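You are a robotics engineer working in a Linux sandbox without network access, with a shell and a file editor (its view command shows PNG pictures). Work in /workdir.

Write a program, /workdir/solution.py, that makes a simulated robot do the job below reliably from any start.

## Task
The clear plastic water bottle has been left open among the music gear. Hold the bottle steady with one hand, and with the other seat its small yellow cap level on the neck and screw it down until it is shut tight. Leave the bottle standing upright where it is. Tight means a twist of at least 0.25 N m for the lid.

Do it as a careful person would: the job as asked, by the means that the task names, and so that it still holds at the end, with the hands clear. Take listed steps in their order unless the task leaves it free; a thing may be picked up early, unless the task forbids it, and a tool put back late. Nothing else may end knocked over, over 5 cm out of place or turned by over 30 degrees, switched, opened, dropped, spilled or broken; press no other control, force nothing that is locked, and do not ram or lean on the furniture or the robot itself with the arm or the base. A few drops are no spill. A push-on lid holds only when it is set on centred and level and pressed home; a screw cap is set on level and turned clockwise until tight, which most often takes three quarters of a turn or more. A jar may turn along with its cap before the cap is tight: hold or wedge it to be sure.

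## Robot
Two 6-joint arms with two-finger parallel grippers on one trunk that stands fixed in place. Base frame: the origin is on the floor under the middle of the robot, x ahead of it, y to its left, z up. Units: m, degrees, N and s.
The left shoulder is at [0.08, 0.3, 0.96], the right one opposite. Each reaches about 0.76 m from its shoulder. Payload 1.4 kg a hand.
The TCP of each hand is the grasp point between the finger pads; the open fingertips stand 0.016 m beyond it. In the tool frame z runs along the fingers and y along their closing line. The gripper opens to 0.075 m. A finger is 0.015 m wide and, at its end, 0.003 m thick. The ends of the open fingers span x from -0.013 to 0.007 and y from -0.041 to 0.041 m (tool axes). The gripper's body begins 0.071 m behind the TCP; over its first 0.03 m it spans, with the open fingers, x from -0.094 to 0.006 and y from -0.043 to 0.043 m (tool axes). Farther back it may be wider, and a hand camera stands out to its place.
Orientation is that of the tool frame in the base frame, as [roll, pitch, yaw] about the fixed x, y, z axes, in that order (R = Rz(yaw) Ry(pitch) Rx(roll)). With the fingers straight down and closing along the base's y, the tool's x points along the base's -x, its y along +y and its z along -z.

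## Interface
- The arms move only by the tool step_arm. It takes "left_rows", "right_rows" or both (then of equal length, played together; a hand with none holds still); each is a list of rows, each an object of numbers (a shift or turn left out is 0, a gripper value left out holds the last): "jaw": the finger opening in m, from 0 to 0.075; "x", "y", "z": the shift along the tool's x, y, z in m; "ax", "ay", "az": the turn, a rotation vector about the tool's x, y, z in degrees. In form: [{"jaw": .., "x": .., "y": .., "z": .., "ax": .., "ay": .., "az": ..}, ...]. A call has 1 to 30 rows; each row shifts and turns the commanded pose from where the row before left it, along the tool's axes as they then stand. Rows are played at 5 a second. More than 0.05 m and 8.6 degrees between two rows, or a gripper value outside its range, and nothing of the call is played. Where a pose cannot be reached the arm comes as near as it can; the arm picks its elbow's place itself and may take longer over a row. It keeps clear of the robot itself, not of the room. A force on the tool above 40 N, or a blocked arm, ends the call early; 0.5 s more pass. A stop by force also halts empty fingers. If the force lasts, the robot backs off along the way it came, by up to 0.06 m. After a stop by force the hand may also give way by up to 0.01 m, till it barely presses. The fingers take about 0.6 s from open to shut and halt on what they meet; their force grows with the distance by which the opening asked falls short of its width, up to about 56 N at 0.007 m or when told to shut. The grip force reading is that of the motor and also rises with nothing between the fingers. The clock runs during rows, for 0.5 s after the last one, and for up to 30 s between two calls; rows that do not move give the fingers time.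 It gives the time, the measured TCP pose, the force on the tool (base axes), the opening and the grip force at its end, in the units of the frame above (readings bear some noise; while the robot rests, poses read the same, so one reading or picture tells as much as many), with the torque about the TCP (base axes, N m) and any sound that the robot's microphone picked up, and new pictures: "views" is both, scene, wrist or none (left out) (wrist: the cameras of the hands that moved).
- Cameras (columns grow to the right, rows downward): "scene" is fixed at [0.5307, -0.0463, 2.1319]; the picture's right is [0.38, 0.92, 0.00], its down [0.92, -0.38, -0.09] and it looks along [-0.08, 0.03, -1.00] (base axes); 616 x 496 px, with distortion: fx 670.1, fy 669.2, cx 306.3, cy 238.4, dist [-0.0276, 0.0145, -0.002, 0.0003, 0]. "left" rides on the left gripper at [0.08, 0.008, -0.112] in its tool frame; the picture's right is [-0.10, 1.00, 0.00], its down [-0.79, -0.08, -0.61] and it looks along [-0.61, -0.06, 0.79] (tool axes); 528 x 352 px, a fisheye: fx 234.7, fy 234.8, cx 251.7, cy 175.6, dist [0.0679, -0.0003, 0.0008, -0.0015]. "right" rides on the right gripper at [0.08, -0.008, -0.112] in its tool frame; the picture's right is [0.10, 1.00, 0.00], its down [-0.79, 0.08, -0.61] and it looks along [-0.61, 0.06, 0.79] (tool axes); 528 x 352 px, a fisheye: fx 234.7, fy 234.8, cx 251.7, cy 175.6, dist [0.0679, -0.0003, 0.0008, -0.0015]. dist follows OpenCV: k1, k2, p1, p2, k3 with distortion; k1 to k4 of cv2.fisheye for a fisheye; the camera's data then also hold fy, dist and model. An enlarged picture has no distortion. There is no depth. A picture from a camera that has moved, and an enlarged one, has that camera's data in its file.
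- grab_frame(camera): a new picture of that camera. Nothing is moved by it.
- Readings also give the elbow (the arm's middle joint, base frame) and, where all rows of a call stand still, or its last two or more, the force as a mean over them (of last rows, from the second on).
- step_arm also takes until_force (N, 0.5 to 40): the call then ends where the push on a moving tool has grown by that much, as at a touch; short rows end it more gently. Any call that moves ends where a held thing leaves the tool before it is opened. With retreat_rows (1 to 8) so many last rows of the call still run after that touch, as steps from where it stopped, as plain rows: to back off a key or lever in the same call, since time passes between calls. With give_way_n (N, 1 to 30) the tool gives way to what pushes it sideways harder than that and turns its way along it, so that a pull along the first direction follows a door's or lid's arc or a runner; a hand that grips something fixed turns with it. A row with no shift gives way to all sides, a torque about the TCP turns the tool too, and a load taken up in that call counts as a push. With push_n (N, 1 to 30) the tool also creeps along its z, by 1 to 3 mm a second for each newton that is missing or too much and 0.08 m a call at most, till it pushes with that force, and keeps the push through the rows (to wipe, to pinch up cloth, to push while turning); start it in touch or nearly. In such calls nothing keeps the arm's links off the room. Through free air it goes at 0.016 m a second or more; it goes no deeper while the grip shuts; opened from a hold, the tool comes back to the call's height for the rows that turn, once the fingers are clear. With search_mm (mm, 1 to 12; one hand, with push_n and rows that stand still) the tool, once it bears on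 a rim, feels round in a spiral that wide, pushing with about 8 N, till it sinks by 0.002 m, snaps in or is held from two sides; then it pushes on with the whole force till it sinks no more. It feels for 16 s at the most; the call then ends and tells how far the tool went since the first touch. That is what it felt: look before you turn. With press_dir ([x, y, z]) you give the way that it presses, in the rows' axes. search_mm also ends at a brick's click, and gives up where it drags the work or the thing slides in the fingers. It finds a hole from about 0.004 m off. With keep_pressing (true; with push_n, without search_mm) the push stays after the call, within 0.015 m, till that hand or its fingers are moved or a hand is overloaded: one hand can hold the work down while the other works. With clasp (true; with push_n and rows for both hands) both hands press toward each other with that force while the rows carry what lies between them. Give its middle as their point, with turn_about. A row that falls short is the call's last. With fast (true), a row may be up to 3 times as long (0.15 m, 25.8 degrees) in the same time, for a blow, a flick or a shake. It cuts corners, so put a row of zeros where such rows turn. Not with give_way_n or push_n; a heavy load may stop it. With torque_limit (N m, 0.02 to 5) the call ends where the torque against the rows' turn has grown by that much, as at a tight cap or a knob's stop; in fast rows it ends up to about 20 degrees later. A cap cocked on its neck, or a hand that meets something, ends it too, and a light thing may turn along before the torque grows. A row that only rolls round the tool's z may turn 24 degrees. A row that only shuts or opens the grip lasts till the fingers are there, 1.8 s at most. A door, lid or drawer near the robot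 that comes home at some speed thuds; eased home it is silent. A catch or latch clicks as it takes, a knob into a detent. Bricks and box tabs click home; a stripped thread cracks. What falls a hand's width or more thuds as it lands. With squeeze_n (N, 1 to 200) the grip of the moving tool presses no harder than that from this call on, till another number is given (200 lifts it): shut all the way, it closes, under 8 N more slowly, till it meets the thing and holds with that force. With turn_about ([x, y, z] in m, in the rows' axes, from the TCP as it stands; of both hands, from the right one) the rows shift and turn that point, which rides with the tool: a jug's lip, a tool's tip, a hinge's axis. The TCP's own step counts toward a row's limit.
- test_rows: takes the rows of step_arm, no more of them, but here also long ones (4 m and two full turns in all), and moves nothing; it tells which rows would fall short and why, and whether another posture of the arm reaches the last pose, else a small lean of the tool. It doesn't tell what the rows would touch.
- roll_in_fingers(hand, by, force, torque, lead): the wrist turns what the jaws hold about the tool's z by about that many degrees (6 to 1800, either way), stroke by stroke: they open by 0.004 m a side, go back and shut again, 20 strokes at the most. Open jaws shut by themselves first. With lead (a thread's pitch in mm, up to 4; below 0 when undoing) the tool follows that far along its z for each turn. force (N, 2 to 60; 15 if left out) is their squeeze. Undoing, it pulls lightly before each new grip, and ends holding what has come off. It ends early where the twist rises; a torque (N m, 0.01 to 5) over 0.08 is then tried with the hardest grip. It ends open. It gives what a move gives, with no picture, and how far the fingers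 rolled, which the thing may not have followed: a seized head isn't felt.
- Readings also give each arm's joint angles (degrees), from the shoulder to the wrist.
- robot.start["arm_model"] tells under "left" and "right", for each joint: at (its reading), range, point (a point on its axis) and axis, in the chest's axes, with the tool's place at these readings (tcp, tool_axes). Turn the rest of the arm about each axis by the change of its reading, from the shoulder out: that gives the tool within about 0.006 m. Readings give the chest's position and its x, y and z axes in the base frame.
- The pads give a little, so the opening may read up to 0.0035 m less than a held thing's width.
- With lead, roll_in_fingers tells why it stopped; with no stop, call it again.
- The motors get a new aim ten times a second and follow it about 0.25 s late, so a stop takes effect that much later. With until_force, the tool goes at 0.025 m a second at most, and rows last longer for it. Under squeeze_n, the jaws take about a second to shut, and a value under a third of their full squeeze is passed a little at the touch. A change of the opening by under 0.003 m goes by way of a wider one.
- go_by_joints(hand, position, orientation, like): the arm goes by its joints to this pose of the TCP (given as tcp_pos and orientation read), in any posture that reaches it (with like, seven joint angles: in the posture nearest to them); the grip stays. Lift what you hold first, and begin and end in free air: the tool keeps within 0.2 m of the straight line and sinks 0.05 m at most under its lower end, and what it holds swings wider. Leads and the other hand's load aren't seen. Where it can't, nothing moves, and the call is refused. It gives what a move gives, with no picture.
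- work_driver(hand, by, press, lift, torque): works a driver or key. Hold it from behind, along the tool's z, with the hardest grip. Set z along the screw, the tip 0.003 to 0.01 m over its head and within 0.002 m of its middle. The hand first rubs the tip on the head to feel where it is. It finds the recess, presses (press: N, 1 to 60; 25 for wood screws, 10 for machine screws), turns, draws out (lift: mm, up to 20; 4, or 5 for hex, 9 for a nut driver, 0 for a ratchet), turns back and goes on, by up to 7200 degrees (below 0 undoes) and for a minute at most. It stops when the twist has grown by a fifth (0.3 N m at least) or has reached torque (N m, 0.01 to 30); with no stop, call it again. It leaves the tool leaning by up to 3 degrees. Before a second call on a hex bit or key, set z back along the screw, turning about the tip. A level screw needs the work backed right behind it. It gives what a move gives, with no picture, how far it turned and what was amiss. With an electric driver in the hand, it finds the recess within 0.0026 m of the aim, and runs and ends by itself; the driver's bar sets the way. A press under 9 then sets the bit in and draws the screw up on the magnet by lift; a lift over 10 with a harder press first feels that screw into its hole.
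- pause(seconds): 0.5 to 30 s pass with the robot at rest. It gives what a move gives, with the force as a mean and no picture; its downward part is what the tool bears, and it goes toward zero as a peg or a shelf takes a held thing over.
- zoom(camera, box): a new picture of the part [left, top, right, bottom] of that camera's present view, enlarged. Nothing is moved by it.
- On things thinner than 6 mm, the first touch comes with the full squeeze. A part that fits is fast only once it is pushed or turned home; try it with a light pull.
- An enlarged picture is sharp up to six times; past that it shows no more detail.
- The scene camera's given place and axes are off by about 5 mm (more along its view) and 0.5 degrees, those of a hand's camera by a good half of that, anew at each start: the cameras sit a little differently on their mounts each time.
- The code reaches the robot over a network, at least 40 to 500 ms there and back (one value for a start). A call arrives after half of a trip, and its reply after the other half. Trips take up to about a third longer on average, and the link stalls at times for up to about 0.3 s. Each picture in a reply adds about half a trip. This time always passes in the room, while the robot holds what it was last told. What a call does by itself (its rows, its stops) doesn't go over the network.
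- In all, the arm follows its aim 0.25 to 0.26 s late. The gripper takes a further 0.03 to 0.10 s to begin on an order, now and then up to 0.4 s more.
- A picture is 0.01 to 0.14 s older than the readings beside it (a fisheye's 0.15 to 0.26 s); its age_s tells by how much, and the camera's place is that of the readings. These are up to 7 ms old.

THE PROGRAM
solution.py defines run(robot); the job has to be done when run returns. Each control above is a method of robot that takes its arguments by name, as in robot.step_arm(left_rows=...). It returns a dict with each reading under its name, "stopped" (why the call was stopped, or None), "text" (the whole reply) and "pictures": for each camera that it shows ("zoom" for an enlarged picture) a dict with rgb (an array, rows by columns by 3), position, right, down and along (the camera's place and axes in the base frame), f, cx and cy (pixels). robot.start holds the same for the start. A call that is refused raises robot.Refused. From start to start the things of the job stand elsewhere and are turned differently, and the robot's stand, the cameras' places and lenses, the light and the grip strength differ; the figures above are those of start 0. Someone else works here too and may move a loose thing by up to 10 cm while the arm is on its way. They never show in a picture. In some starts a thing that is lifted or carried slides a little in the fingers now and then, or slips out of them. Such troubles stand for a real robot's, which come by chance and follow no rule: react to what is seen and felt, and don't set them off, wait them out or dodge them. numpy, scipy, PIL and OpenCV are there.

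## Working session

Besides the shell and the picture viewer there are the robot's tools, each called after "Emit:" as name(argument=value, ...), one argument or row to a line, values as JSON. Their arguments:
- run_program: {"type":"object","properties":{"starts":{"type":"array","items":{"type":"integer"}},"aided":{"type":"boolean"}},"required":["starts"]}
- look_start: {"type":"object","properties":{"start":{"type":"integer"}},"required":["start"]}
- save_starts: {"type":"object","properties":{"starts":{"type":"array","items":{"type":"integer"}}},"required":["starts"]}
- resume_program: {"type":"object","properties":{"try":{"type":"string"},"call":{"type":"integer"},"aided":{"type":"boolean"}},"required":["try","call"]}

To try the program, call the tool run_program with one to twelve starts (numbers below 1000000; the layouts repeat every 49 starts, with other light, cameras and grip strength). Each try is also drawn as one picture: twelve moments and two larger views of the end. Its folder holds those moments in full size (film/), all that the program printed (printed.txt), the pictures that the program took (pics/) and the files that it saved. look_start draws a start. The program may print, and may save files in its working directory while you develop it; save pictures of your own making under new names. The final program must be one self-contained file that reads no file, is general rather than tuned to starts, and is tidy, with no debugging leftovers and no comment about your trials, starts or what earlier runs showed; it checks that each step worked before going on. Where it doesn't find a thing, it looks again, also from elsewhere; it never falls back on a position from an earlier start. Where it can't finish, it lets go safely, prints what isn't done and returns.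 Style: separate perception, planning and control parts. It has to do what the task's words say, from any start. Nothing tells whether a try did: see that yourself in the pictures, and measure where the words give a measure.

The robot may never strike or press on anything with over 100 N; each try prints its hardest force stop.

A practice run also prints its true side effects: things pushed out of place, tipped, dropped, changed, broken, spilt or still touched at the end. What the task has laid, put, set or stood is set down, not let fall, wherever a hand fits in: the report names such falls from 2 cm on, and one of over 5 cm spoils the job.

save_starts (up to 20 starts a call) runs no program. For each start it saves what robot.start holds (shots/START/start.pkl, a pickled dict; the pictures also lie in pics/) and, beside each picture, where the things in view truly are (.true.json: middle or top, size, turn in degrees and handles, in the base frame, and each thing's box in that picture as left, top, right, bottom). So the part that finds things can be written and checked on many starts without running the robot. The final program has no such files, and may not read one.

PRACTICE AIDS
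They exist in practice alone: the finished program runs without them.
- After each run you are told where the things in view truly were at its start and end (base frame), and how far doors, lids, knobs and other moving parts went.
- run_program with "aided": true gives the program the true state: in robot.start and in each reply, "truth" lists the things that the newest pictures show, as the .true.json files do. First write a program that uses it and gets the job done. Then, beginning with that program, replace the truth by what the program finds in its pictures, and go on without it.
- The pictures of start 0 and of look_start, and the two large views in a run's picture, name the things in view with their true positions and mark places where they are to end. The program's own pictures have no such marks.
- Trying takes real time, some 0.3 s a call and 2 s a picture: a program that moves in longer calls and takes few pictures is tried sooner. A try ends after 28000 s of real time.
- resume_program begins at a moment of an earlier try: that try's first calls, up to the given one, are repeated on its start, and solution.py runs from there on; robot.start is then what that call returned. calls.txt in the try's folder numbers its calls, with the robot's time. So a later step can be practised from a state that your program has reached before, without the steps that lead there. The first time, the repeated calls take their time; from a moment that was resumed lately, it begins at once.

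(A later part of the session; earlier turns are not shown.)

```bash
cd /workdir && cat src/d_plan.py && cat dev/dbg.py dev/resume.sh dev/x1.py dev/build.sh dev/sum.sh dev/t_seat.py
```

```text
# ---------------------------------------------------------------- planning: poses and room

TIP = np.array([0.0065, 0.0, 0.016])
TIP_OVER_RIM = 0.0028
PINCH_OPENING, LOOSE_OPENING, WIDE_OPENING = 0.044, 0.055, 0.075
HOLD_LEAN, HOLD_HEIGHT, HOLD_RUN_UP = 80.0, 0.1, 0.06
LOOK_LIFT, SLIDE_LIFT = 0.05, 0.01
TRAVEL_Z = TABLE_Z + LIP_HEIGHT + 0.07
AMPLE, ENOUGH, SCANT = 0.03, 0.012, -0.012
HANDS_APART, FAIR_STROKE, LONGEST_STROKE = 62.0, 25.0, 70.0
PICK_LEANS, TURN_LEANS = (45.0, 50.0, 54.0), (54.0, 50.0, 58.0, 62.0)
# Posts for the left hand, as x, y, inward azimuth and lean; the right hand's are their mirror images.
LOOKOUTS = ((0.36, 0.25, 45, 40), (0.47, 0.28, 65, 45), (0.32, 0.14, 20, 28), (0.5, 0.2, 20, 32))


def other(hand):
    return HANDS[1 - HANDS.index(hand)]


def side_of(hand):
    return 1 if hand == "left" else -1


def natural_azimuth(hand, place):
    return azimuth_of(place - BASES[hand])


def lookout_pose(hand, post):
    """Poses high over the desk and out of the other arm's way; the first is also the hand's place of rest."""
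    x, y, azimuth, lean = LOOKOUTS[post]
    return Pose(np.array([x, side_of(hand) * y, TRAVEL_Z + 0.04]), tool_axes(-side_of(hand) * azimuth, lean))


def within_reach(hand, pose):
    """The pose, drawn toward the shoulder as far as is needed."""
    inward = -heading(natural_azimuth(hand, pose.p))
    poses = [pose.moved(back * inward) for back in np.arange(0.0, 0.15, 0.01)]
    return next((pose for pose in poses if slack(hand, pose) >= ENOUGH), pose)


def waiting_pose(hand, foot, lean):
    """Beside the bottle and over it, out of the way of the hand that comes to hold it."""
    azimuth = natural_azimuth(hand, foot)
    place = foot + 0.09 * heading(azimuth + 90 * side_of(hand))
    return within_reach(hand, Pose(np.append(place[:2], TRAVEL_Z), tool_axes(azimuth, lean)))


@dataclass
class Pinch:
    """A way to pinch the cap by its flanks. A bank tips the hand sideways; a short pinch ends before the cap's axis."""
    hand: str
    azimuth: float
    lean: float
    bank: float = 0.0
    short: float = -0.001

    def pose(self, cap, lift=0.0):
        ahead = heading(self.azimuth)
        R = cap.R @ turn(np.radians(self.bank) * ahead) @ tool_axes(self.azimuth, self.lean)
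        height = lift + TIP_OVER_RIM + 0.00022 * abs(self.bank)
        return Pose(cap.point(height * UP - self.short * ahead) - R @ TIP, R)


def between_pads(cap, tool):
    """The cap's pose as the pads allow it: free to tip about their closing line, which becomes its y axis, and no more."""
    y = tool.R[:, 1]
    z = unit(cap.axis - (cap.axis @ y) * y)
    return Pose(cap.point(CAP.height * UP) - CAP.height * z, np.column_stack([np.cross(y, z), y, z]))


def placing(tool, grasp, goal):
    """The pose nearest in bearing to the tool's that brings the cap, held as it is, to the goal's place and axis."""
    R = turn_between(tool.R @ grasp.axis, goal.axis) @ tool.R
    return Pose(goal.p - R @ grasp.p, R)


def hold_pose(bottle, azimuth, back=0.0, lift=0.0):
    """The tool's pose for holding the bottle by its label, or behind and above that."""
    return bottle @ Pose((HOLD_HEIGHT + lift) * UP + (0.002 - back) * heading(azimuth), tool_axes(azimuth, HOLD_LEAN))


def hand_balls():
    """Balls that cover a hand that is open for the cap: rows of x, y, z and radius in the tool frame."""
    side = PINCH_OPENING / 2
    half = [(0.0, side, 0.012, 0.004), (0.0, side, -0.012, 0.008), (-0.02, side, -0.012, 0.008)]
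    half += [(x, side + 0.008, -0.038, 0.010) for x in (-0.003, -0.02, -0.04)]
    half += [(x, side + 0.018, -0.062, 0.012) for x in (-0.006, -0.025, -0.044, -0.06)]
    half += [(x, 0.03, -0.086, 0.015) for x in (-0.008, -0.03, -0.055, -0.08)]
    middle = [(-0.044, 0.0, -0.12, 0.035), (-0.044, 0.0, -0.166, 0.04), (-0.1, 0.0, -0.166, 0.035),
              (0.03, 0.0, -0.12, 0.022), (0.082, 0.0, -0.115, 0.028)]
    return np.array(half + middle + [(x, -y, z, r) for x, y, z, r in half])


HAND_BALLS = hand_balls()


def bottle_room(hand, pose, foot):
    """The least distance between the bottle and a pinching hand with its forearm."""
    balls = np.column_stack([pose.point(HAND_BALLS[:, :3]), HAND_BALLS[:, 3]])
    joints = joints_for(hand, pose)
    if joints is not None:
        elbow, wrist, _ = arm_chain(hand, joints)
        balls = np.vstack([balls, np.column_stack([np.linspace(elbow, wrist, 9), np.full(9, 0.038)])])
    out, up = np.hypot(*(balls[:, :2] - foot[:2]).T), balls[:, 2] - foot[2]
    gaps = [np.hypot(np.maximum(out - radius, 0), np.maximum(up - height, 0))
            for radius, height in ((BOTTLE_RADIUS, 0.15), (0.026, 0.175), (0.018, LIP_HEIGHT))]
    return float(np.min(np.min(gaps, axis=0) - balls[:, 3]))


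# ---------------------------------------------------------------- planning: choices

def best_of(choices, worth):
    """The worth of the best choice, and that choice."""
    return max(((worth(choice), choice) for choice in choices), key=lambda pair: pair[0], default=(-1.0, None))


def azimuths(hand, place, step):
    return natural_azimuth(hand, place) + np.arange(-60, 61, step)


def plan_hold(hand, foot):
    """The azimuth from which this hand takes the bottle, well to its own side."""
    natural, bottle = natural_azimuth(hand, foot), upright(foot)

    def worth(azimuth):
        poses = [hold_pose(bottle, azimuth, back) for back in (0.0, HOLD_RUN_UP)]
        return min(*(slack(hand, pose) for pose in poses), AMPLE) - 0.0001 * abs(side_of(hand) * (natural - azimuth) - 20)

    return best_of(natural - side_of(hand) * np.arange(0, 51, 5), worth)


def longest_stroke(hand, tool, neck, hold_azimuth, least):
    """How far a tool pose can be swung clockwise round the neck with the least slack given, and from which pose on."""
    def swung(azimuth):
        return tool.spun(neck, azimuth - azimuth_of(tool.axis))

    free = [azimuth for azimuth in azimuths(hand, neck.p, 2.5)
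            if side_of(hand) * (hold_azimuth - azimuth) >= HANDS_APART and slack(hand, swung(azimuth)) >= least]
    free.sort(key=lambda azimuth: abs(azimuth - natural_azimuth(hand, neck.p)))
    free = free[:int(LONGEST_STROKE / 2.5) + 1]
    return (max(free) - min(free), swung(max(free))) if free else (-1.0, None)


def plan_stroke(hand, tools, neck, hold_azimuth):
    """The longest stroke with any of these tool poses; the arm is stretched no farther than a fair stroke needs."""
    for least in (0.018, 0.012, 0.006, 0.0):
        angle, start = max((longest_stroke(hand, tool, neck, hold_azimuth, least) for tool in tools), key=lambda pair: pair[0])
        if angle >= FAIR_STROKE:
            break
    return angle, start


def capping_margin(hand, lean, foot):
    """How well this hand can put a cap on the bottle while the other one holds it."""
    over_neck = Pinch(hand, natural_azimuth(hand, foot), lean).pose(upright(foot), LIP_HEIGHT + 0.012)
    return min(slack(hand, over_neck), plan_hold(other(hand), foot)[0] + ENOUGH)


def spots_round(place):
    return [place + far * heading(azimuth) for far in (0.035, 0.06, 0.085, 0.11, 0.135) for azimuth in range(0, 360, 15)]


@dataclass
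class Desk:
    """The places of the cap and the bottle, and how the readings of each hand shift and tilt the cap, as far as is known."""
    cap: np.ndarray
    foot: np.ndarray
    errors: dict

    @cached_property
    def able(self):
        """The hands and leans that can cap the bottle: for each hand those that do so with ease, or else the best one."""
        ways = {(hand, lean): capping_margin(hand, lean, self.foot) for hand in HANDS for lean in PICK_LEANS}
        least = max(min(max(ways.values()), 1.5 * ENOUGH), -0.003)
        return [(hand, lean) for (hand, lean), worth in ways.items()
                if worth >= least and (worth >= AMPLE or worth == max(ways[hand, each] for each in PICK_LEANS))]

    def margin(self, pinch, place):
        """What a pinch has to spare in reach and in room beside the bottle. Less reach will do: it is checked on the way."""
        reach = slack(pinch.hand, pinch.pose(self.errors.get(pinch.hand, upright(np.zeros(3))).moved(place)))
        if reach < -0.001:
            return -1.0
        return min(3 * reach, reach + 0.008, bottle_room(pinch.hand, pinch.pose(upright(place)), self.foot))

    def best_pinch(self, pinches, place):
        def worth(pinch):
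            flaws = (pinch.bank != 0) + (pinch.short > 0)
            sideways = abs(pinch.azimuth - natural_azimuth(pinch.hand, place))
            liking = 0.00002 * sideways + 0.0001 * abs(pinch.lean - 53) + 0.002 * flaws
            return min(self.margin(pinch, place), ENOUGH if flaws else AMPLE) - liking

        return best_of(pinches, worth)

    def plan_pick(self, place, step=2.5):
        """The best full and level pinch by a hand that can go on to cap the bottle."""
        pinches = [Pinch(hand, azimuth, lean) for hand, lean in self.able for azimuth in azimuths(hand, place, step)]
        return self.best_pinch(pinches, place)

    def plan_shift(self):
        """The best pinch of any kind, by either hand, that holds the cap well enough to shift it."""
        kinds = product(HANDS, (-12, 0, 12), (-0.001, 0.004))
        return self.best_pinch([Pinch(hand, azimuth, 54.5, bank, short) for hand, bank, short in kinds
                                for azimuth in azimuths(hand, self.cap, 2.5)], self.cap)

    def plan_spot(self, pinch, is_clear):
        """A clear spot to which this pinch can shift the cap, and where a good pinch is easy; or None."""
        here = self.margin(pinch, self.cap)

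        def worth(spot):
            way = np.linspace(self.cap, spot, 9)[1:]
            if not is_clear(way):
                return -1.0
            margins = [self.margin(pinch, place) for place in way]
            if min(margins) < min(here - 0.002, ENOUGH) or margins[-1] < min(here + 0.004, ENOUGH):
                return -1.0
            return min(self.plan_pick(spot, 10)[0], 0.026) - 0.03 * np.linalg.norm(spot - self.cap)

        worth_there, spot = best_of(spots_round(self.cap), worth)
        return spot if worth_there > SCANT else None

    def plan_return(self, pinch, is_clear):
        """A spot for the held cap: the place that it came from unless that leaves the hand too little room."""
        def worth(spot):
            return min(self.margin(pinch, spot), ENOUGH) - 0.03 * np.linalg.norm(spot - self.cap)

        return best_of([self.cap, *(spot for spot in spots_round(self.cap) if is_clear(spot[None]))], worth)[1]

    def plan_approach(self, pinch, place):
        """A pose at travelling height and one just over the place; the line between them keeps off the bottle."""
        ahead, aside = heading(pinch.azimuth), heading(pinch.azimuth + 90)

        def nearby(pose, backs, sides):
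            return [pose.moved(side * aside - back * ahead) for back in backs for side in sides]

        def worth(pose, origin, way):
            reach = min(slack(pinch.hand, pose), 0.02) + 0.02
            room = min(bottle_room(pinch.hand, step, self.foot) for step in way)
            return min(reach, room, 0.04) - 0.05 * np.hypot(*(pose.p - origin.p)[:2])

        over = pinch.pose(upright(place), LOOK_LIFT)
        _, low = best_of(nearby(over, (0.0, 0.012, 0.025), np.linspace(-0.03, 0.03, 7)), lambda pose: worth(pose, over, [pose]))
        above = low.moved((TRAVEL_Z - low.p[2]) * UP)
        _, high = best_of(nearby(above, (0.0, 0.03, 0.06, 0.09, 0.12), np.linspace(-0.06, 0.06, 5)),
                          lambda pose: worth(pose, above, line(low, pose, 0.04, 90)))
        return high, low


import pickle,sys
np.set_printoptions(precision=1,suppress=True,linewidth=200)
LOG=[]; LINES=[]; NOW={'truth':{}, 'clock':0,'n':0,'said':''}; STOP_AT_TROUBLE=False
def fmt(a,n=1): return '['+' '.join('%.*f'%(n,x) for x in np.ravel(a))+']'
def out(s): LINES.append('%3d %5.1f %s'%(NOW['n'],NOW['clock'],s))
def tr():
    return ' | '+' '.join('%s%s y%.0f t%d'%(k[0],fmt(np.array(t['centre'])*1e3,0),t['yaw'],t['tilt']) for k,t in NOW['truth'].items())
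def say(*a,true=False):
    out(' '.join(fmt(x*1e3) if isinstance(x,np.ndarray) else '%.3f'%x if isinstance(x,float) else 'Pinch(%s az%.0f l%.0f b%.0f)'%(x.hand,x.azimuth,x.lean,x.bank) if isinstance(x,Pinch) else str(x) for x in a)+(tr() if true else ''))
def rep(A,tag,T=None):
    j=joints_for(A.hand,A.pose)
    out('%-9s %s p%s e%s %s F%s T%s g%.1f el%.0f'%(tag,A.hand[0],fmt(A.pose.p*1e3),fmt((A.pose.p-A.aim.p)*1e3),'miss%s %.1f'%(fmt((A.pose.p-T.p)*1e3),A.pose.gap_to(T)[1]) if T else '',fmt(A.reading('contact_force'),0),fmt(A.reading('torque'),2),A.gap*1e3,-1 if j is None else j[2]))
def turned(job,angle):
    A=job.capper; r=A.link.readings; h=job.holder.hand
    out('  turn %.0f T%s F%s g%.1f H%s'%(angle,fmt(A.reading('torque'),2),fmt(r[A.hand+'_contact_force'],0),A.gap*1e3,fmt(r[h+'_torque'],2)))
LEADS=[]
def leads(A,was,path,press):
    js=[joints_for(A.hand,x) for x in ([was]+list(path))[-2:]+[A.aim,A.pose,was]]
    if all(j is not None for j in js): LEADS.append((NOW['n'],A.hand,press,len(path),*js,A.reading('contact_force'),A.reading('torque')))
SNAPS={}
def enc(x):
    if isinstance(x,Pose): return 'Pose(np.array(%r),np.array(%r))'%(x.p.tolist(),x.R.tolist())
    if isinstance(x,np.ndarray): return 'np.array(%r)'%x.tolist()
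    if isinstance(x,Pinch): return 'Pinch(%r,%r,%r,%r,%r)'%(x.hand,float(x.azimuth),float(x.lean),float(x.bank),float(x.short))
    if isinstance(x,dict): return '{'+','.join('%r:%s'%(k,enc(v)) for k,v in x.items())+'}'
    if isinstance(x,(list,tuple)): return '['+','.join(map(enc,x))+']'
    return repr(x.item() if isinstance(x,np.generic) else x)
def snap(job):
    SNAPS[NOW['n']]=enc({'job':{k:v for k,v in vars(job).items() if k not in('arms','cameras','scene','watch')},'arms':{h:{k:getattr(a,k) for k in('aim','jaw','way_in')} for h,a in job.arms.items()},'mount':{h:c.mount_error for h,c in job.cameras.items()}})
    out('SNAP')
def restore(robot,S):
    pics={n:robot.grab_frame(camera=n)['pictures'][n] for n in('scene','left','right')}
    robot.start={**robot.pause(seconds=.5),'pictures':pics}
    job=Job(robot); vars(job).update(S['job'])
    for h in HANDS: vars(job.arms[h]).update(S['arms'][h]); job.cameras[h].mount_error=S['mount'][h]
    return job
class Spy:
    def __init__(s,r): s._r=r; s.start=r.start; s.Refused=r.Refused; s.note(r.start,'start')
    def note(s,r,name):
        NOW['clock']=r.get('clock',NOW['clock'])
        for t in r.get('truth',[]):
            if t['name'] in('lid','water bottle'):
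                old=NOW['truth'].get(t['name'])
                if old and np.linalg.norm(np.subtract(old['centre'],t['centre']))>.012 and t['centre'][2]<.87: out('TRUTH %s %s -> %s tilt %s'%(t['name'],old['centre'],t['centre'],t['tilt']))
                NOW['truth'][t['name']]=t
        if r.get('pictures'):
            LOG.append((str(NOW['n']),{'pictures':{k:{**p,'rgb':cv2.imencode('.png',np.ascontiguousarray(p['rgb']))[1]} for k,p in r['pictures'].items()},'truth':r.get('truth')}))
        if r.get('stopped'): out('STOPPED '+r['stopped'][:200])
        for l in r.get('text','').split('\n'):
            if any(w in l.lower() for w in('sound','thud','crack','click','short','near as')): out('TEXT '+l[:200])
    def __getattr__(s,name):
        def call(**k):
            r=getattr(s._r,name)(**k); NOW['n']+=1; s.note(r,name); return r
        return call
_run=run; _print=print
def print(*a): out('PRINT '+' '.join(map(str,a))); _print(*a)
def run(robot):
    try: _run(Spy(robot))
    finally:
        open('trace.txt','w').write('\n'.join(LINES)+'\n'); pickle.dump(SNAPS,open('snaps.pkl','wb')); pickle.dump(LEADS,open('leads.pkl','wb')); pickle.dump(LOG,open('log.pkl','wb')); _print('calls',NOW['n'],'clock',NOW['clock'])
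#!/bin/bash
# resume.sh RUN CALL extra.py : extra defines experiment(job)
cd /workdir; cat src/[a-f]*.py dev/dbg.py dev/$3 > solution.py
python3 -c "
import pickle; print('def _run(robot): experiment(restore(robot,%s))'%pickle.load(open('runs/$1/snaps.pkl','rb'))[$2])" >> solution.py; python3 -m py_compile solution.py
def experiment(job):
    A=job.capper
    job.look_at_neck()
    for k,(dx,dy) in enumerate(((0,0),(.002,.001),(-.002,.002),(.0,-.003))):
        t=job.over_neck(LIP_HEIGHT+.003).moved(np.array([dx,dy,0]))
        A.move(t,.004); A.settle(t,.001,.002); job.look_at_neck()
        d=A.aim.R.T@-job.neck.axis
        r=A.link.call('step_arm',**{A.hand+'_rows':[{}]*3},push_n=8,search_mm=5,press_dir=d.tolist())
        out('REPLY '+' / '.join(l for l in r['text'].split('\n') if ':' not in l[:22])[:400])
        rep(A,'searched'); job.look_at_neck(.008)
        A.anchor(); job.look_at_neck()
        A.move(A.pose.moved((LIP_HEIGHT+.01-job.seat.p[2])*UP),.003); job.look_at_neck()
#!/bin/bash
# build.sh [extra.py]: debug build;  build.sh final: clean build
cd /workdir
if [ "$1" = final ]; then cat src/[a-f]*.py | grep -v '#D$' > solution.py
else cat src/[a-f]*.py dev/dbg.py ${1:+dev/$1} > solution.py; fi
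python3 -m py_compile solution.py && wc -l solution.py
#!/bin/bash
# sum.sh RUN [starts...]
cd /workdir; r=$1; shift
for d in $( [ $# -gt 0 ] && for s in "$@"; do echo runs/${r}_start$s; done || ls -d runs/${r}_start*); do echo "== $d"
grep -h ' plan \|shift\|PRINT\|TEXT\|STOP' $d/trace.txt | cut -c1-170
grep -h TRUTH $d/trace.txt | grep -v 'lid.*0\.7[6-9][0-9]*\] tilt [0-9]$\|lid.*0\.8[0-9]*\] tilt [0-9]$'
echo -n "  min support: "; for o in cap_outline ring_outline cap_side_outline bottle_outline; do echo -n "$o $(grep -h " fit $o" $d/trace.txt | awk '{print $5}' | sort -n | head -1) "; done
echo " lineups $(grep -c 'line up' $d/trace.txt) presses $(grep -c ' seated' $d/trace.txt)"
echo -n "  twist: "; grep '  turn' $d/trace.txt | tail -8 | sed 's/.*turn \([0-9]*\) T\[[^ ]* [^ ]* \([^]]*\)\].*/\1:\2/' | tr '\n' ' '; echo "n=$(grep -c '  turn' $d/trace.txt)"; grep ' neck ' $d/trace.txt | tail -1
done
import glob,re,sys,numpy as np
arr=lambda l:[np.array(x.split(),float) for x in re.findall(r'\[([^]]*)\]',l)]
for d in sorted(glob.glob('runs/%s_*'%sys.argv[1])):
    try: T=open(d+'/trace.txt').read().split('\n')
    except OSError: continue
    last=None; prev=''; out=[]; stroke=''; n=0
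    for l in T:
        w=l.split()
        if len(w)<4: continue
        if w[2]=='stroke' and not out: stroke=' '.join(w[4:])
        if w[2] in('line','seated'): 
            if w[2]=='line': n+=1; 
            if w[2]=='seated' and prev=='line': out.append(['L%d(%.1f,%.1f)'%(n,*last[:2])]); n=0
            prev=w[2]; want=w[2]=='seated'; hand=w[4] if w[2]=='line' else w[3]
        if w[2]=='neck':
            last=arr(l)[0]
            if prev=='seated' and want: out[-1].append('%.1f'%last[2]); want=False
    if out: print('%-15s %s %-24s'%(d[5:],hand,stroke),' | '.join(' '.join(o) for o in out[:4]),len(out))
```

```bash
cd /workdir && cat src/b_percep.py
```

```text
# ---------------------------------------------------------------- perception: pictures

class View:
    """A picture with its camera."""

    def __init__(self, picture, offset=0.0):
        self.rgb = picture["rgb"].astype(np.float32)
        self.eye = np.array(picture["position"], float) + offset
        self.axes = np.array([picture["right"], picture["down"], picture["along"]], float)
        self.focal = np.array([picture["f"], picture.get("fy", picture["f"])])
        self.middle = np.array([picture["cx"], picture["cy"]])
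        self.dist = picture.get("dist")
        self.fisheye = picture.get("model") == "fisheye"
        self.size = np.array(self.rgb.shape[1::-1])

    def project(self, points):
        x, y, z = np.moveaxis((np.asarray(points) - self.eye) @ self.axes.T, -1, 0)
        if self.fisheye:
            r = np.maximum(np.hypot(x, y), 1e-9)
            t = np.minimum(np.arctan2(r, z), 1.5)
            gain = t * np.polyval([*self.dist[::-1], 1.0], t * t) / r
            x, y = x * gain, y * gain
        else:
            x, y = x / np.maximum(z, 1e-3), y / np.maximum(z, 1e-3)
            if self.dist is not None:
                k1, k2, p1, p2, k3 = self.dist
                r2 = np.minimum(x * x + y * y, 3.0)
                gain = np.polyval([k3, k2, k1, 1.0], r2)
                x, y = (x * gain + 2 * p1 * x * y + p2 * (r2 + 2 * x * x),
                        y * gain + 2 * p2 * x * y + p1 * (r2 + 2 * y * y))
        return np.stack([x, y], -1) * self.focal + self.middle

    def shows(self, pixels, border=2):
        return np.all((pixels >= border) & (pixels <= self.size - 1 - border), axis=-1)

    def scale(self, point):
        """Pixels per metre across the line of sight at this point."""
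        across = unit(np.cross(point - self.eye, self.axes[1]))
        return np.linalg.norm(self.project(point + 1e-3 * across) - self.project(point)) / 1e-3

    @cached_property
    def smooth(self):
        return cv2.GaussianBlur(self.rgb, (0, 0), 1.0 if self.dist is None else 0.6)

    @cached_property
    def hues(self):
        """How yellow, how green and how bright each pixel is, on a logarithmic scale."""
        red, green, blue = np.moveaxis(np.log(self.smooth + 4.0), -1, 0)
        bright = np.log(self.smooth.mean(axis=2) + 6.0)
        return np.dstack([1.5 * green - blue - 0.5 * red, green - red, bright])


def sample(image, pixels):
    """Values of an image between its pixels; the pixels come as rows by columns by 2."""
    pixels = np.asarray(pixels, np.float32)
    return cv2.remap(image, pixels[..., 0], pixels[..., 1], cv2.INTER_LINEAR, borderMode=cv2.BORDER_REPLICATE)


# ---------------------------------------------------------------- perception: outlines of the things

# How much an edge is told by the end of yellow, of green, of brightness, and by a step in brightness either way.
YELLOW, GREEN, DARK = (3.3, 0.0, 0.0, 0.0), (0.0, 6.0, 0.0, 0.0), (0.0, 0.0, -2.0, 0.0)
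SHADE, YELLOW_OR_SHADE, FAINT_YELLOW = (0.0, 0.0, 0.0, 2.0), (3.3, 0.0, 0.0, 1.5), (5.0, 0.0, 0.0, 0.0)


@dataclass
class Edge:
    """Points of an outline in its thing's frame, with their outward normals in the picture."""
    points: np.ndarray
    normals: np.ndarray
    colour: tuple
    width: float

    def part(self, chosen, colour):
        return Edge(self.points[chosen], self.normals[chosen], colour, self.width)


def arc(view, pose, radius, height, half_angle, count):
    """Points on a circle round the thing's axis, centred on the side that faces the camera."""
    eye = pose.inverse().point(view.eye)
    angles = np.arctan2(eye[1], eye[0]) + np.radians(np.linspace(-half_angle, half_angle, count))
    return np.column_stack([radius * np.cos(angles), radius * np.sin(angles), np.full(count, height)])


def edge_along(view, pose, points, outward, colour, width):
    pixels = view.project(pose.point(points))
    normals = unit(np.gradient(pixels, axis=0)[:, ::-1] * [1, -1])
    side = np.sum(normals * (view.project(pose.point(points + 1e-3 * outward)) - pixels))
    return Edge(points, normals * np.sign(side), colour, width)


def silhouette(view, pose, profile, count, colour, width):
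    """The outline of a convex thing that is given by the radii and heights of its profile."""
    points = np.vstack([arc(view, pose, r, h, 178, 90) for r, h in profile])
    pixels = view.project(pose.point(points))
    hull = cv2.convexHull(pixels.astype(np.float32), returnPoints=False)[:, 0]
    hull = np.append(hull, hull[0])
    run = np.append(0, np.cumsum(np.linalg.norm(np.diff(pixels[hull], axis=0), axis=1)))
    stations = (np.arange(count) + 0.5) * run[-1] / count

    def at(values, where):
        return np.column_stack([np.interp(where % run[-1], run, column) for column in values[hull].T])

    step = 0.004 * run[-1]
    normals = unit(at(pixels, stations + step) - at(pixels, stations - step))[:, ::-1] * [1, -1]
    side = np.sum(normals * (at(pixels, stations) - pixels.mean(axis=0)))
    return Edge(at(points, stations), normals * np.sign(side), colour, width)


def cap_outline(view, pose):
    """The cap seen from above."""
    steep = unit(pose.inverse().point(view.eye))[2] > 0.5
    return [silhouette(view, pose, CAP_PROFILE, 120, YELLOW if steep else YELLOW_OR_SHADE, 0.003)]


def cap_side_outline(view, pose):
    """The cap seen from the side: its rim, its flanks and its near top edge, since the top then mirrors the room."""
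    whole = silhouette(view, pose, CAP_PROFILE, 130, YELLOW_OR_SHADE, 0.0012)
    top = arc(view, pose, CAP_PROFILE[-1][0], CAP_HEIGHT + 0.0002, 60, 40)
    return [whole.part(whole.points[:, 2] < CAP_HEIGHT - 0.0015, YELLOW_OR_SHADE),
            edge_along(view, pose, top, UP, YELLOW_OR_SHADE, 0.0012)]


def ring_outline(view, pose):
    """The yellow ring below the bottle's thread, seen from above or from the side."""
    whole = silhouette(view, pose, ((RING_RADIUS, RING_LOW), (RING_RADIUS, RING_HIGH - 0.0003)), 130, YELLOW, 0.0015)
    sight = unit(pose.inverse().point(view.eye) - RING_HIGH * UP)
    if sight[2] > 0.8:
        return [whole]
    facing = whole.points[:, :2] @ unit(sight[:2]) / RING_RADIUS
    clear = (facing > -0.35) & ((whole.points[:, 2] < RING_HIGH - 0.0005) | (facing < 0.1))
    top = arc(view, pose, RING_RADIUS - 0.0006 * (sight[2] > 0), RING_HIGH - 0.00015, 60, 24)
    edges = [whole.part(clear & (facing < 0.35), YELLOW_OR_SHADE), whole.part(clear & (facing >= 0.35), FAINT_YELLOW),
             edge_along(view, pose, top, UP, FAINT_YELLOW, 0.0015)]
    return [edge for edge in edges if len(edge.points)]


def label_outline(view, pose):
    """The label's green borders and its flanks."""
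    edges = [edge_along(view, pose, arc(view, pose, LABEL_RADIUS, height, 72, 36), outward, GREEN, 0.0014)
             for height, outward in ((LABEL_HIGH, UP), (LABEL_LOW, -UP))]
    reach = np.linalg.norm(pose.inverse().point(view.eye)[:2])
    for flank in arc(view, pose, LABEL_RADIUS, 0.0, np.degrees(np.arccos(min(LABEL_RADIUS / reach, 1.0))), 2):
        points = flank + np.outer(np.linspace(LABEL_LOW + 0.001, LABEL_HIGH - 0.001, 24), UP)
        edges.append(edge_along(view, pose, points, unit(flank), SHADE, 0.0014))
    return edges


def bottle_outline(view, pose):
    """The label and the ring, seen from below the ring."""
    top = arc(view, pose, RING_RADIUS, RING_HIGH, 80, 36)
    return [*label_outline(view, pose), edge_along(view, pose, top, UP, YELLOW, 0.0015)]


def finger_outline(view, pose, gap):
    """The two dark fingers as the hand's own camera sees them."""
    edges = []
    for side in (1, -1):
        corners = (FINGER_CORNERS + [0.0, gap / 2, 0.0]) * [1, side, 1]
        for a, b, count in zip(corners, corners[1:], (15, 18, 3, 6, 9, 12)):
            points = np.linspace(a, b, count + 2)[1:-1]
            outward = unit(points.mean(axis=0) - corners[1:6].mean(axis=0))
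            edges.append(edge_along(view, pose, points, outward, DARK, 0.0012))
    return edges


# ---------------------------------------------------------------- perception: fitting an outline

# The share of an outline that must lie on clear edges: for a fit to count, for a near cap, and to need no second opinion.
FAIR_SUPPORT, CAP_SUPPORT, SURE_SUPPORT = 0.45, 0.55, 0.7


@dataclass
class Fit:
    pose: Pose
    support: float
    foot: np.ndarray = None


def contrast(view, edge, pixels, normals, step):
    """How clearly the edge's colour ends at each pixel, as a share of a clear edge."""
    drop = sample(view.hues, pixels - step * normals) - sample(view.hues, pixels + step * normals)
    return drop @ np.array(edge.colour[:3], np.float32) + edge.colour[3] * np.abs(drop[..., 2])


def slide(view, outline, pose, pivot, reach):
    """Try the outline at places across the line of sight; return the best score and its pose."""
    centre = pose.point(pivot)
    sight = unit(centre - view.eye)
    across = unit(np.cross(sight, view.axes[1]))
    edges = outline(view, pose)
    pitch = max(0.7 * min(edge.width for edge in edges), reach / 28)
    steps = np.arange(-reach, reach + pitch, pitch)
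    shifts = np.stack(np.meshgrid(steps, steps), -1).reshape(-1, 2) @ np.array([across, np.cross(sight, across)])
    scores = 0.0
    for edge in edges:
        pixels = view.project(pose.point(edge.points[::3]) + shifts[:, None])
        clear = contrast(view, edge, pixels, edge.normals[::3], max(0.6 * edge.width, 0.8 * pitch) * view.scale(centre))
        scores = scores + (np.tanh(clear) * view.shows(pixels)).sum(axis=1)
    return scores.max(), pose.moved(shifts[scores.argmax()])


def find_edges(view, edge, pixels, reach, fine):
    """Where the edge lies along each normal, in pixels, and how clear it is."""
    steps = np.arange(-reach, reach + 0.25, 0.5)
    line = pixels[:, None] + steps[None, :, None] * edge.normals[:, None]
    normals = edge.normals[:, None]
    clear = contrast(view, edge, line, normals, 2.0 if view.dist is None else 1.0)
    response = np.maximum(clear, 0)
    if fine:
        change = np.linalg.norm(sample(view.smooth, line - normals) - sample(view.smooth, line + normals), axis=-1)
        response = change * np.minimum(response, 0.3)
    response = ndimage.gaussian_filter1d(response, 1.0, axis=1)
    peak = np.clip((response * np.exp(-0.4 * (steps / reach) ** 2)).argmax(axis=1), 1, len(steps) - 2)
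    rows = np.arange(len(peak))
    low, mid, high = (response[rows, peak + k] for k in (-1, 0, 1))
    offset = steps[peak] + 0.5 * np.clip((high - low) / np.maximum(2 * (2 * mid - low - high), 1e-9), -1, 1)
    return offset, np.clip(clear[rows, peak] * 2.0, 0, 1) * view.shows(pixels, 4)


def nudged(pose, pivot, step):
    """The pose shifted by step[:3] and tilted about its pivot by step[3:]."""
    R = pose.R @ turn([step[3], step[4], 0.0])
    return Pose(pose.point(pivot) + step[:3] - R @ pivot, R)


def refine(view, outline, pose, pivot, spread, tilt, prior=None):
    """Pull the outline onto the picture's edges, holding it near the prior by spread (m) and tilt (degrees)."""
    prior = pose if prior is None else prior
    stiffness = 1.0 / np.append(np.broadcast_to(spread, 3), np.radians(np.broadcast_to(tilt, 2)))
    scale = view.scale(pose.point(pivot))
    least = 3.0 if view.dist is None else 2.0
    for stage, reach in enumerate((0.002, 0.0015, 0.001, 0.0006, 0.0004, 0.0003, 0.0003)):
        reach = max(reach * scale, least)
        edges = outline(view, pose)
        points = np.vstack([edge.points for edge in edges])
        normals = np.vstack([edge.normals for edge in edges])
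        pixels = view.project(pose.point(points))
        found = [find_edges(view, edge, view.project(pose.point(edge.points)), reach, stage > 3) for edge in edges]
        offsets, clear = (np.concatenate(part) for part in zip(*found))
        slopes = np.column_stack([np.sum((view.project(nudged(pose, pivot, 1e-4 * d).point(points)) - pixels) * normals, 1)
                                  for d in np.eye(5)]) / 1e-4
        back = np.append(prior.point(pivot) - pose.point(pivot), (pose.R.T @ np.cross(pose.axis, prior.axis))[:2])
        step = np.zeros(5)
        for width in np.geomspace(reach, max(reach / 4, 0.7), 5):
            weights = clear / (1 + ((offsets - slopes @ step) / width) ** 2) ** 2 / (2 * width) ** 2
            step = np.linalg.solve(slopes.T @ (weights[:, None] * slopes) + np.diag(stiffness ** 2),
                                   slopes.T @ (weights * offsets) + stiffness ** 2 * back)
        pose = nudged(pose, pivot, step)
    return Fit(pose, float(np.mean(clear * (np.abs(offsets - slopes @ step) < max(0.00025 * scale, 1.2)))))


def trial_tilts(tilt, extent):
    """Tilts in radians that cover a range of so many degrees, the finer the larger the thing."""
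    count = 0 if tilt < 2 else max(1, round(np.radians(tilt) * extent / 0.0035))
    return np.arange(-count, count + 1) * np.radians(tilt) / (count + 0.5)


def fit_outline(view, outline, prior, height, reach, depth, tilt):
    """Find a thing within reach (m) across the view, depth (m) along it and tilt (degrees) of its prior pose."""
    pivot = height * UP
    sight = unit(prior.point(pivot) - view.eye)
    stride = 0.04 * np.linalg.norm(prior.point(pivot) - view.eye)
    depths = np.linspace(-depth, depth, 2 * int(np.ceil(depth / stride)) + 1)
    extent = max(np.linalg.norm(edge.points - pivot, axis=1).max() for edge in outline(view, prior))
    tilts = product(*(trial_tilts(part, extent) for part in np.broadcast_to(tilt, 2)))
    trials = [slide(view, outline, nudged(prior, pivot, np.append(d * sight, t)), pivot, reach) for t in tilts for d in depths]
    trials.sort(key=lambda trial: -trial[0])
    fits = [refine(view, outline, pose, pivot, max(reach, depth), tilt, prior) for _, pose in trials[:6]]
    return max(fits, key=lambda fit: fit.support)


def found(view, outline, prior, height, reach, tilt, least):
    """The pose of a thing near the camera if the picture shows it clearly enough, else None."""
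    fit = fit_outline(view, outline, prior, height, reach, 0.75 * reach, tilt)
    if fit.support < SURE_SUPPORT:
        again = fit_outline(view, outline, fit.pose, height, 0.008, 0.008, np.multiply(tilt, 1.3))
        if again.support > fit.support + 0.05 and angle_between(again.pose.axis, prior.axis) < 2 * np.max(tilt):
            fit = again
    say('fit', outline.__name__, fit.support, fit.pose.p, fit.pose.p - prior.p, np.radians(fit.pose.axis[:2] * 3.283))  #D
    return upright(fit.pose.p, fit.pose.axis) if fit.support >= least else None


# ---------------------------------------------------------------- perception: searching a wide picture

@dataclass(frozen=True)
class Mark:
    """A part of a thing to know it by: its outline, the height of its middle over the desk, and a bound on its width."""
    outline: object
    height: float
    width: float


CAP, LABEL = Mark(cap_outline, 0.0065, 0.05), Mark(label_outline, 0.09, 0.09)
RING, CAPPED_RING = Mark(ring_outline, 0.2, 0.018), Mark(ring_outline, 0.2, 0.05)


def yellow_spots(view, mark, count):
    """Places at the mark's height where the view shows something like it, clearest first."""
    pitch = 0.0015
    x, y = np.meshgrid(np.arange(*SEARCH_X, pitch), np.arange(*SEARCH_Y, pitch), indexing="ij")
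    places = np.stack([x, y, np.full_like(x, TABLE_Z + mark.height)], -1)
    pixels = view.project(places)
    seen = view.shows(pixels)
    if not seen.any():
        return places[seen]
    yellow = sample(view.hues, pixels)[..., 0] * seen
    disc = cv2.getStructuringElement(cv2.MORPH_ELLIPSE, (int(mark.width / pitch) | 1,) * 2)
    ground = np.maximum(cv2.morphologyEx(yellow, cv2.MORPH_OPEN, disc), np.percentile(yellow[seen], 80))
    score = ndimage.gaussian_filter(np.clip(yellow - ground - 0.05, 0, 0.7), 0.012 / pitch)
    peaks = (score == ndimage.maximum_filter(score, 21)) & (score > 0.001)
    return places[peaks][np.argsort(-score[peaks])[:count]]


def at_height(view, point, z, across, along):
    """Move a seen point to its known height, by the shares that errors across and along the sight may have in it."""
    sight = unit(point - view.eye)
    way = across ** 2 * UP + (along ** 2 - across ** 2) * sight[2] * sight
    return point + way * (z - point[2]) / way[2]


def bare_desk(view, cap, foot):
    """A test whether the view shows bare desk along a way, judged by the desk's colour round the cap."""
    def discs(places, radii):
        return np.vstack([places + r * heading(azimuth) for r in radii for azimuth in range(0, 360, 30)])

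    def colours(points):
        heights = np.linspace(0.0, LIP_HEIGHT, 9)[:, None, None]
        sights = points + (view.eye - points) * heights / (view.eye[2] - TABLE_Z)
        in_sight = np.linalg.norm((sights - foot)[..., :2], axis=-1).min(axis=0) > BOTTLE_RADIUS + 0.012
        pixels = view.project(points[in_sight & (np.linalg.norm(points - cap, axis=1) > 2 * CAP_RADIUS)])
        return sample(view.hues, pixels[None])[0] if len(pixels) > 20 and view.shows(pixels).mean() > 0.7 else None

    def is_clear(way):
        seen = colours(np.vstack([discs(way, (0.012,)), discs(way[-1:], (0.024, 0.036))]))
        return desk is not None and seen is not None and np.any(np.abs(seen - desk) > [0.13, 0.12, 0.8], axis=1).mean() < 0.05

    around = colours(discs(cap[None], (0.04, 0.055, 0.07)))
    desk = None if around is None else np.median(around, axis=0)
    return is_clear
```

```bash
cd /workdir && python3 dev/t_seat.py '02[2-8]' 2>/dev/null | cut -c1-220; cat dev/ed.py; head -12 runs/031_start24/trace.txt; ls runs/031_start24
```

```text
022_start10041  r                          L5(2.6,3.9) 207.0 1
022_start1005   r                          L3(0.2,-1.1) 213.4 | L2(0.3,1.2) 213.8 | L3(-0.4,0.2) 211.5 206.8 3
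022_start11017  r                          L2(-1.2,0.2) 213.4 | L2(0.6,0.6) 206.4 2
022_start12022  l                          L2(-0.4,0.9) 211.0 206.9 1
022_start2006   r                          L5(-5.4,-1.9) 220.5 | L5(-5.6,-1.9) 216.1 | L5(-5.7,-2.5) 216.8 | L5(-5.5,-2.5) 216.4 15
022_start3008   r                          L3(0.3,-1.1) 212.7 | L3(0.9,0.2) 212.4 206.7 2
022_start4016   l                          L3(0.7,-0.6) 212.2 | L2(-0.5,0.9) 212.5 206.7 2
022_start5024   l                          L2(0.8,0.7) 210.9 206.8 1
022_start6028   r                          L2(-0.0,-0.2) 209.3 207.1 1
022_start7030   l                          L2(-0.4,-0.6) 210.6 206.8 1
022_start8033   r                          L5(-2.5,1.3) 213.9 | L5(-5.2,-1.7) 215.4 | L5(0.0,1.2) 207.0 3
022_start9039   l                          L2(-0.1,0.2) 210.3 206.6 1
023_start10041  r az 75 lean 54 slack 19   L3(-0.2,0.3) 209.5 206.9 1
023_start11017  r az 63 lean 55 slack 19   L2(-0.9,-0.6) 213.5 206.9 1
023_start2006   r az 77 lean 54 slack 21   L4(0.1,1.0) 209.4 207.0 1
023_start3008   r az 43 lean 53 slack 0    L2(0.6,-0.3) 213.1 | L5(-0.7,0.9) 211.9 206.6 2
023_start5024   l az -6 lean 54 slack 36   L2(0.2,1.1) 213.5 | L2(0.3,-0.3) 213.1 206.8 2
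023_start8033   r az 75 lean 54 slack 21   L2(-0.4,0.6) 209.4 206.9 1
025_start29     l az -9 lean 54 slack 104  L2(-0.8,0.2) 210.3 206.0 1
026_start29     l az -9 lean 53 slack 104  L2(-0.1,0.7) 212.6 206.1 1
028_start1000   r az 73 lean 55 slack 23   L2(0.3,1.0) 213.6 213.9 | L4(1.1,1.8) 213.7 214.1 | L2(-1.2,-1.0) 213.6 213.9 | L2(1.2,3.9) 213.8 214.0 12
028_start19     l az -11 lean 56 slack 57  L3(1.0,-0.0) 213.7 207.1 1
028_start24     r az 69 lean 54 slack 21   L2(0.5,-0.1) 213.7 214.0 | L3(0.1,1.8) 213.8 214.0 | L2(0.1,-0.8) 213.9 214.0 | L2(1.2,2.6) 214.1 214.1 15
028_start30     l az 1 lean 55 slack 141   L3(-0.3,-0.2) 210.2 206.7 1
028_start39     l az -4 lean 55 slack 107  L2(-0.6,-0.9) 210.5 206.6 1
028_start41     l az -2 lean 54 slack 118  L2(-0.2,0.1) 214.3 206.5 1
028_start8      l az -10 lean 54 slack 55  L2(0.2,0.0) 211.7 206.8 1
def sub(path, old, new, count=1):
    s=open(path).read(); assert old in s, (path, old[:70]); open(path,'w').write(s.replace(old,new,count))
def between(path, a, b, new):
    s=open(path).read(); i=s.index(a); j=s.index(b,i) if b else len(s); open(path,'w').write(s[:i]+new+s[j:])
A,P,K,D,E,J=('src/%s.py'%n for n in('a_head','b_percep','c_kin','d_plan','e_ctrl','f_job'))
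  5 146.9 fit ring_outline 0.962 [597.2 -137.8 751.7] [-0.1 -0.4 -0.1] [-1.2 1.6]
  6 146.9 fit cap_side_outline 0.929 [592.4 -131.3 967.2] [-0.2 -0.2 -0.4] [-0.9 1.4]
  6 146.9 neck [-0.1 0.3 215.7] [0.4 -0.3] h [12.5 -1.5 8.6] | w[590 -136 856] y-29 t0 l[590 -135 971] y32 t1
  8 149.9 rest [0.0 0.1 0.1]
  9 149.9 fit ring_outline 0.962 [597.6 -137.3 751.9] [0.5 0.5 0.2] [-1.3 1.6]
 10 149.9 fit cap_side_outline 0.898 [593.0 -131.3 966.1] [0.2 0.2 0.2] [-1.3 1.6]
 10 149.9 neck [0.3 0.0 214.3] [0.0 0.0] h [12.2 -1.6 8.7] | w[590 -136 856] y-29 t0 l[590 -135 970] y32 t0
 11 169.6 REPLY right joints allow a turn about the tool's z of: [170.0, -60.0] / the right tool went since the first touch: [-0.0009, 0.0008, -0.0011]
 11 169.6 searched  r p[589.6 -129.7 968.8] e[-1.5 -0.5 -20.1]  F[-7 -2 10] T[0.28 0.34 0.09] g31.2 el61
 12 169.6 fit ring_outline 0.802 [598.3 -137.4 748.2] [0.7 -0.1 -3.7] [-1.6 2.3]
 13 169.6 fit cap_side_outline 0.505 [592.9 -129.0 956.3] [-0.6 -0.1 2.0] [-8.3 -1.2]
 14 169.6 fit ring_outline 0.904 [595.5 -145.7 748.4] [-2.1 -8.4 -3.5] [-0.7 4.7]
calls.txt
film
film.png
leads.pkl
log.pkl
pics
printed.txt
snaps.pkl
solution.py
trace.txt
```

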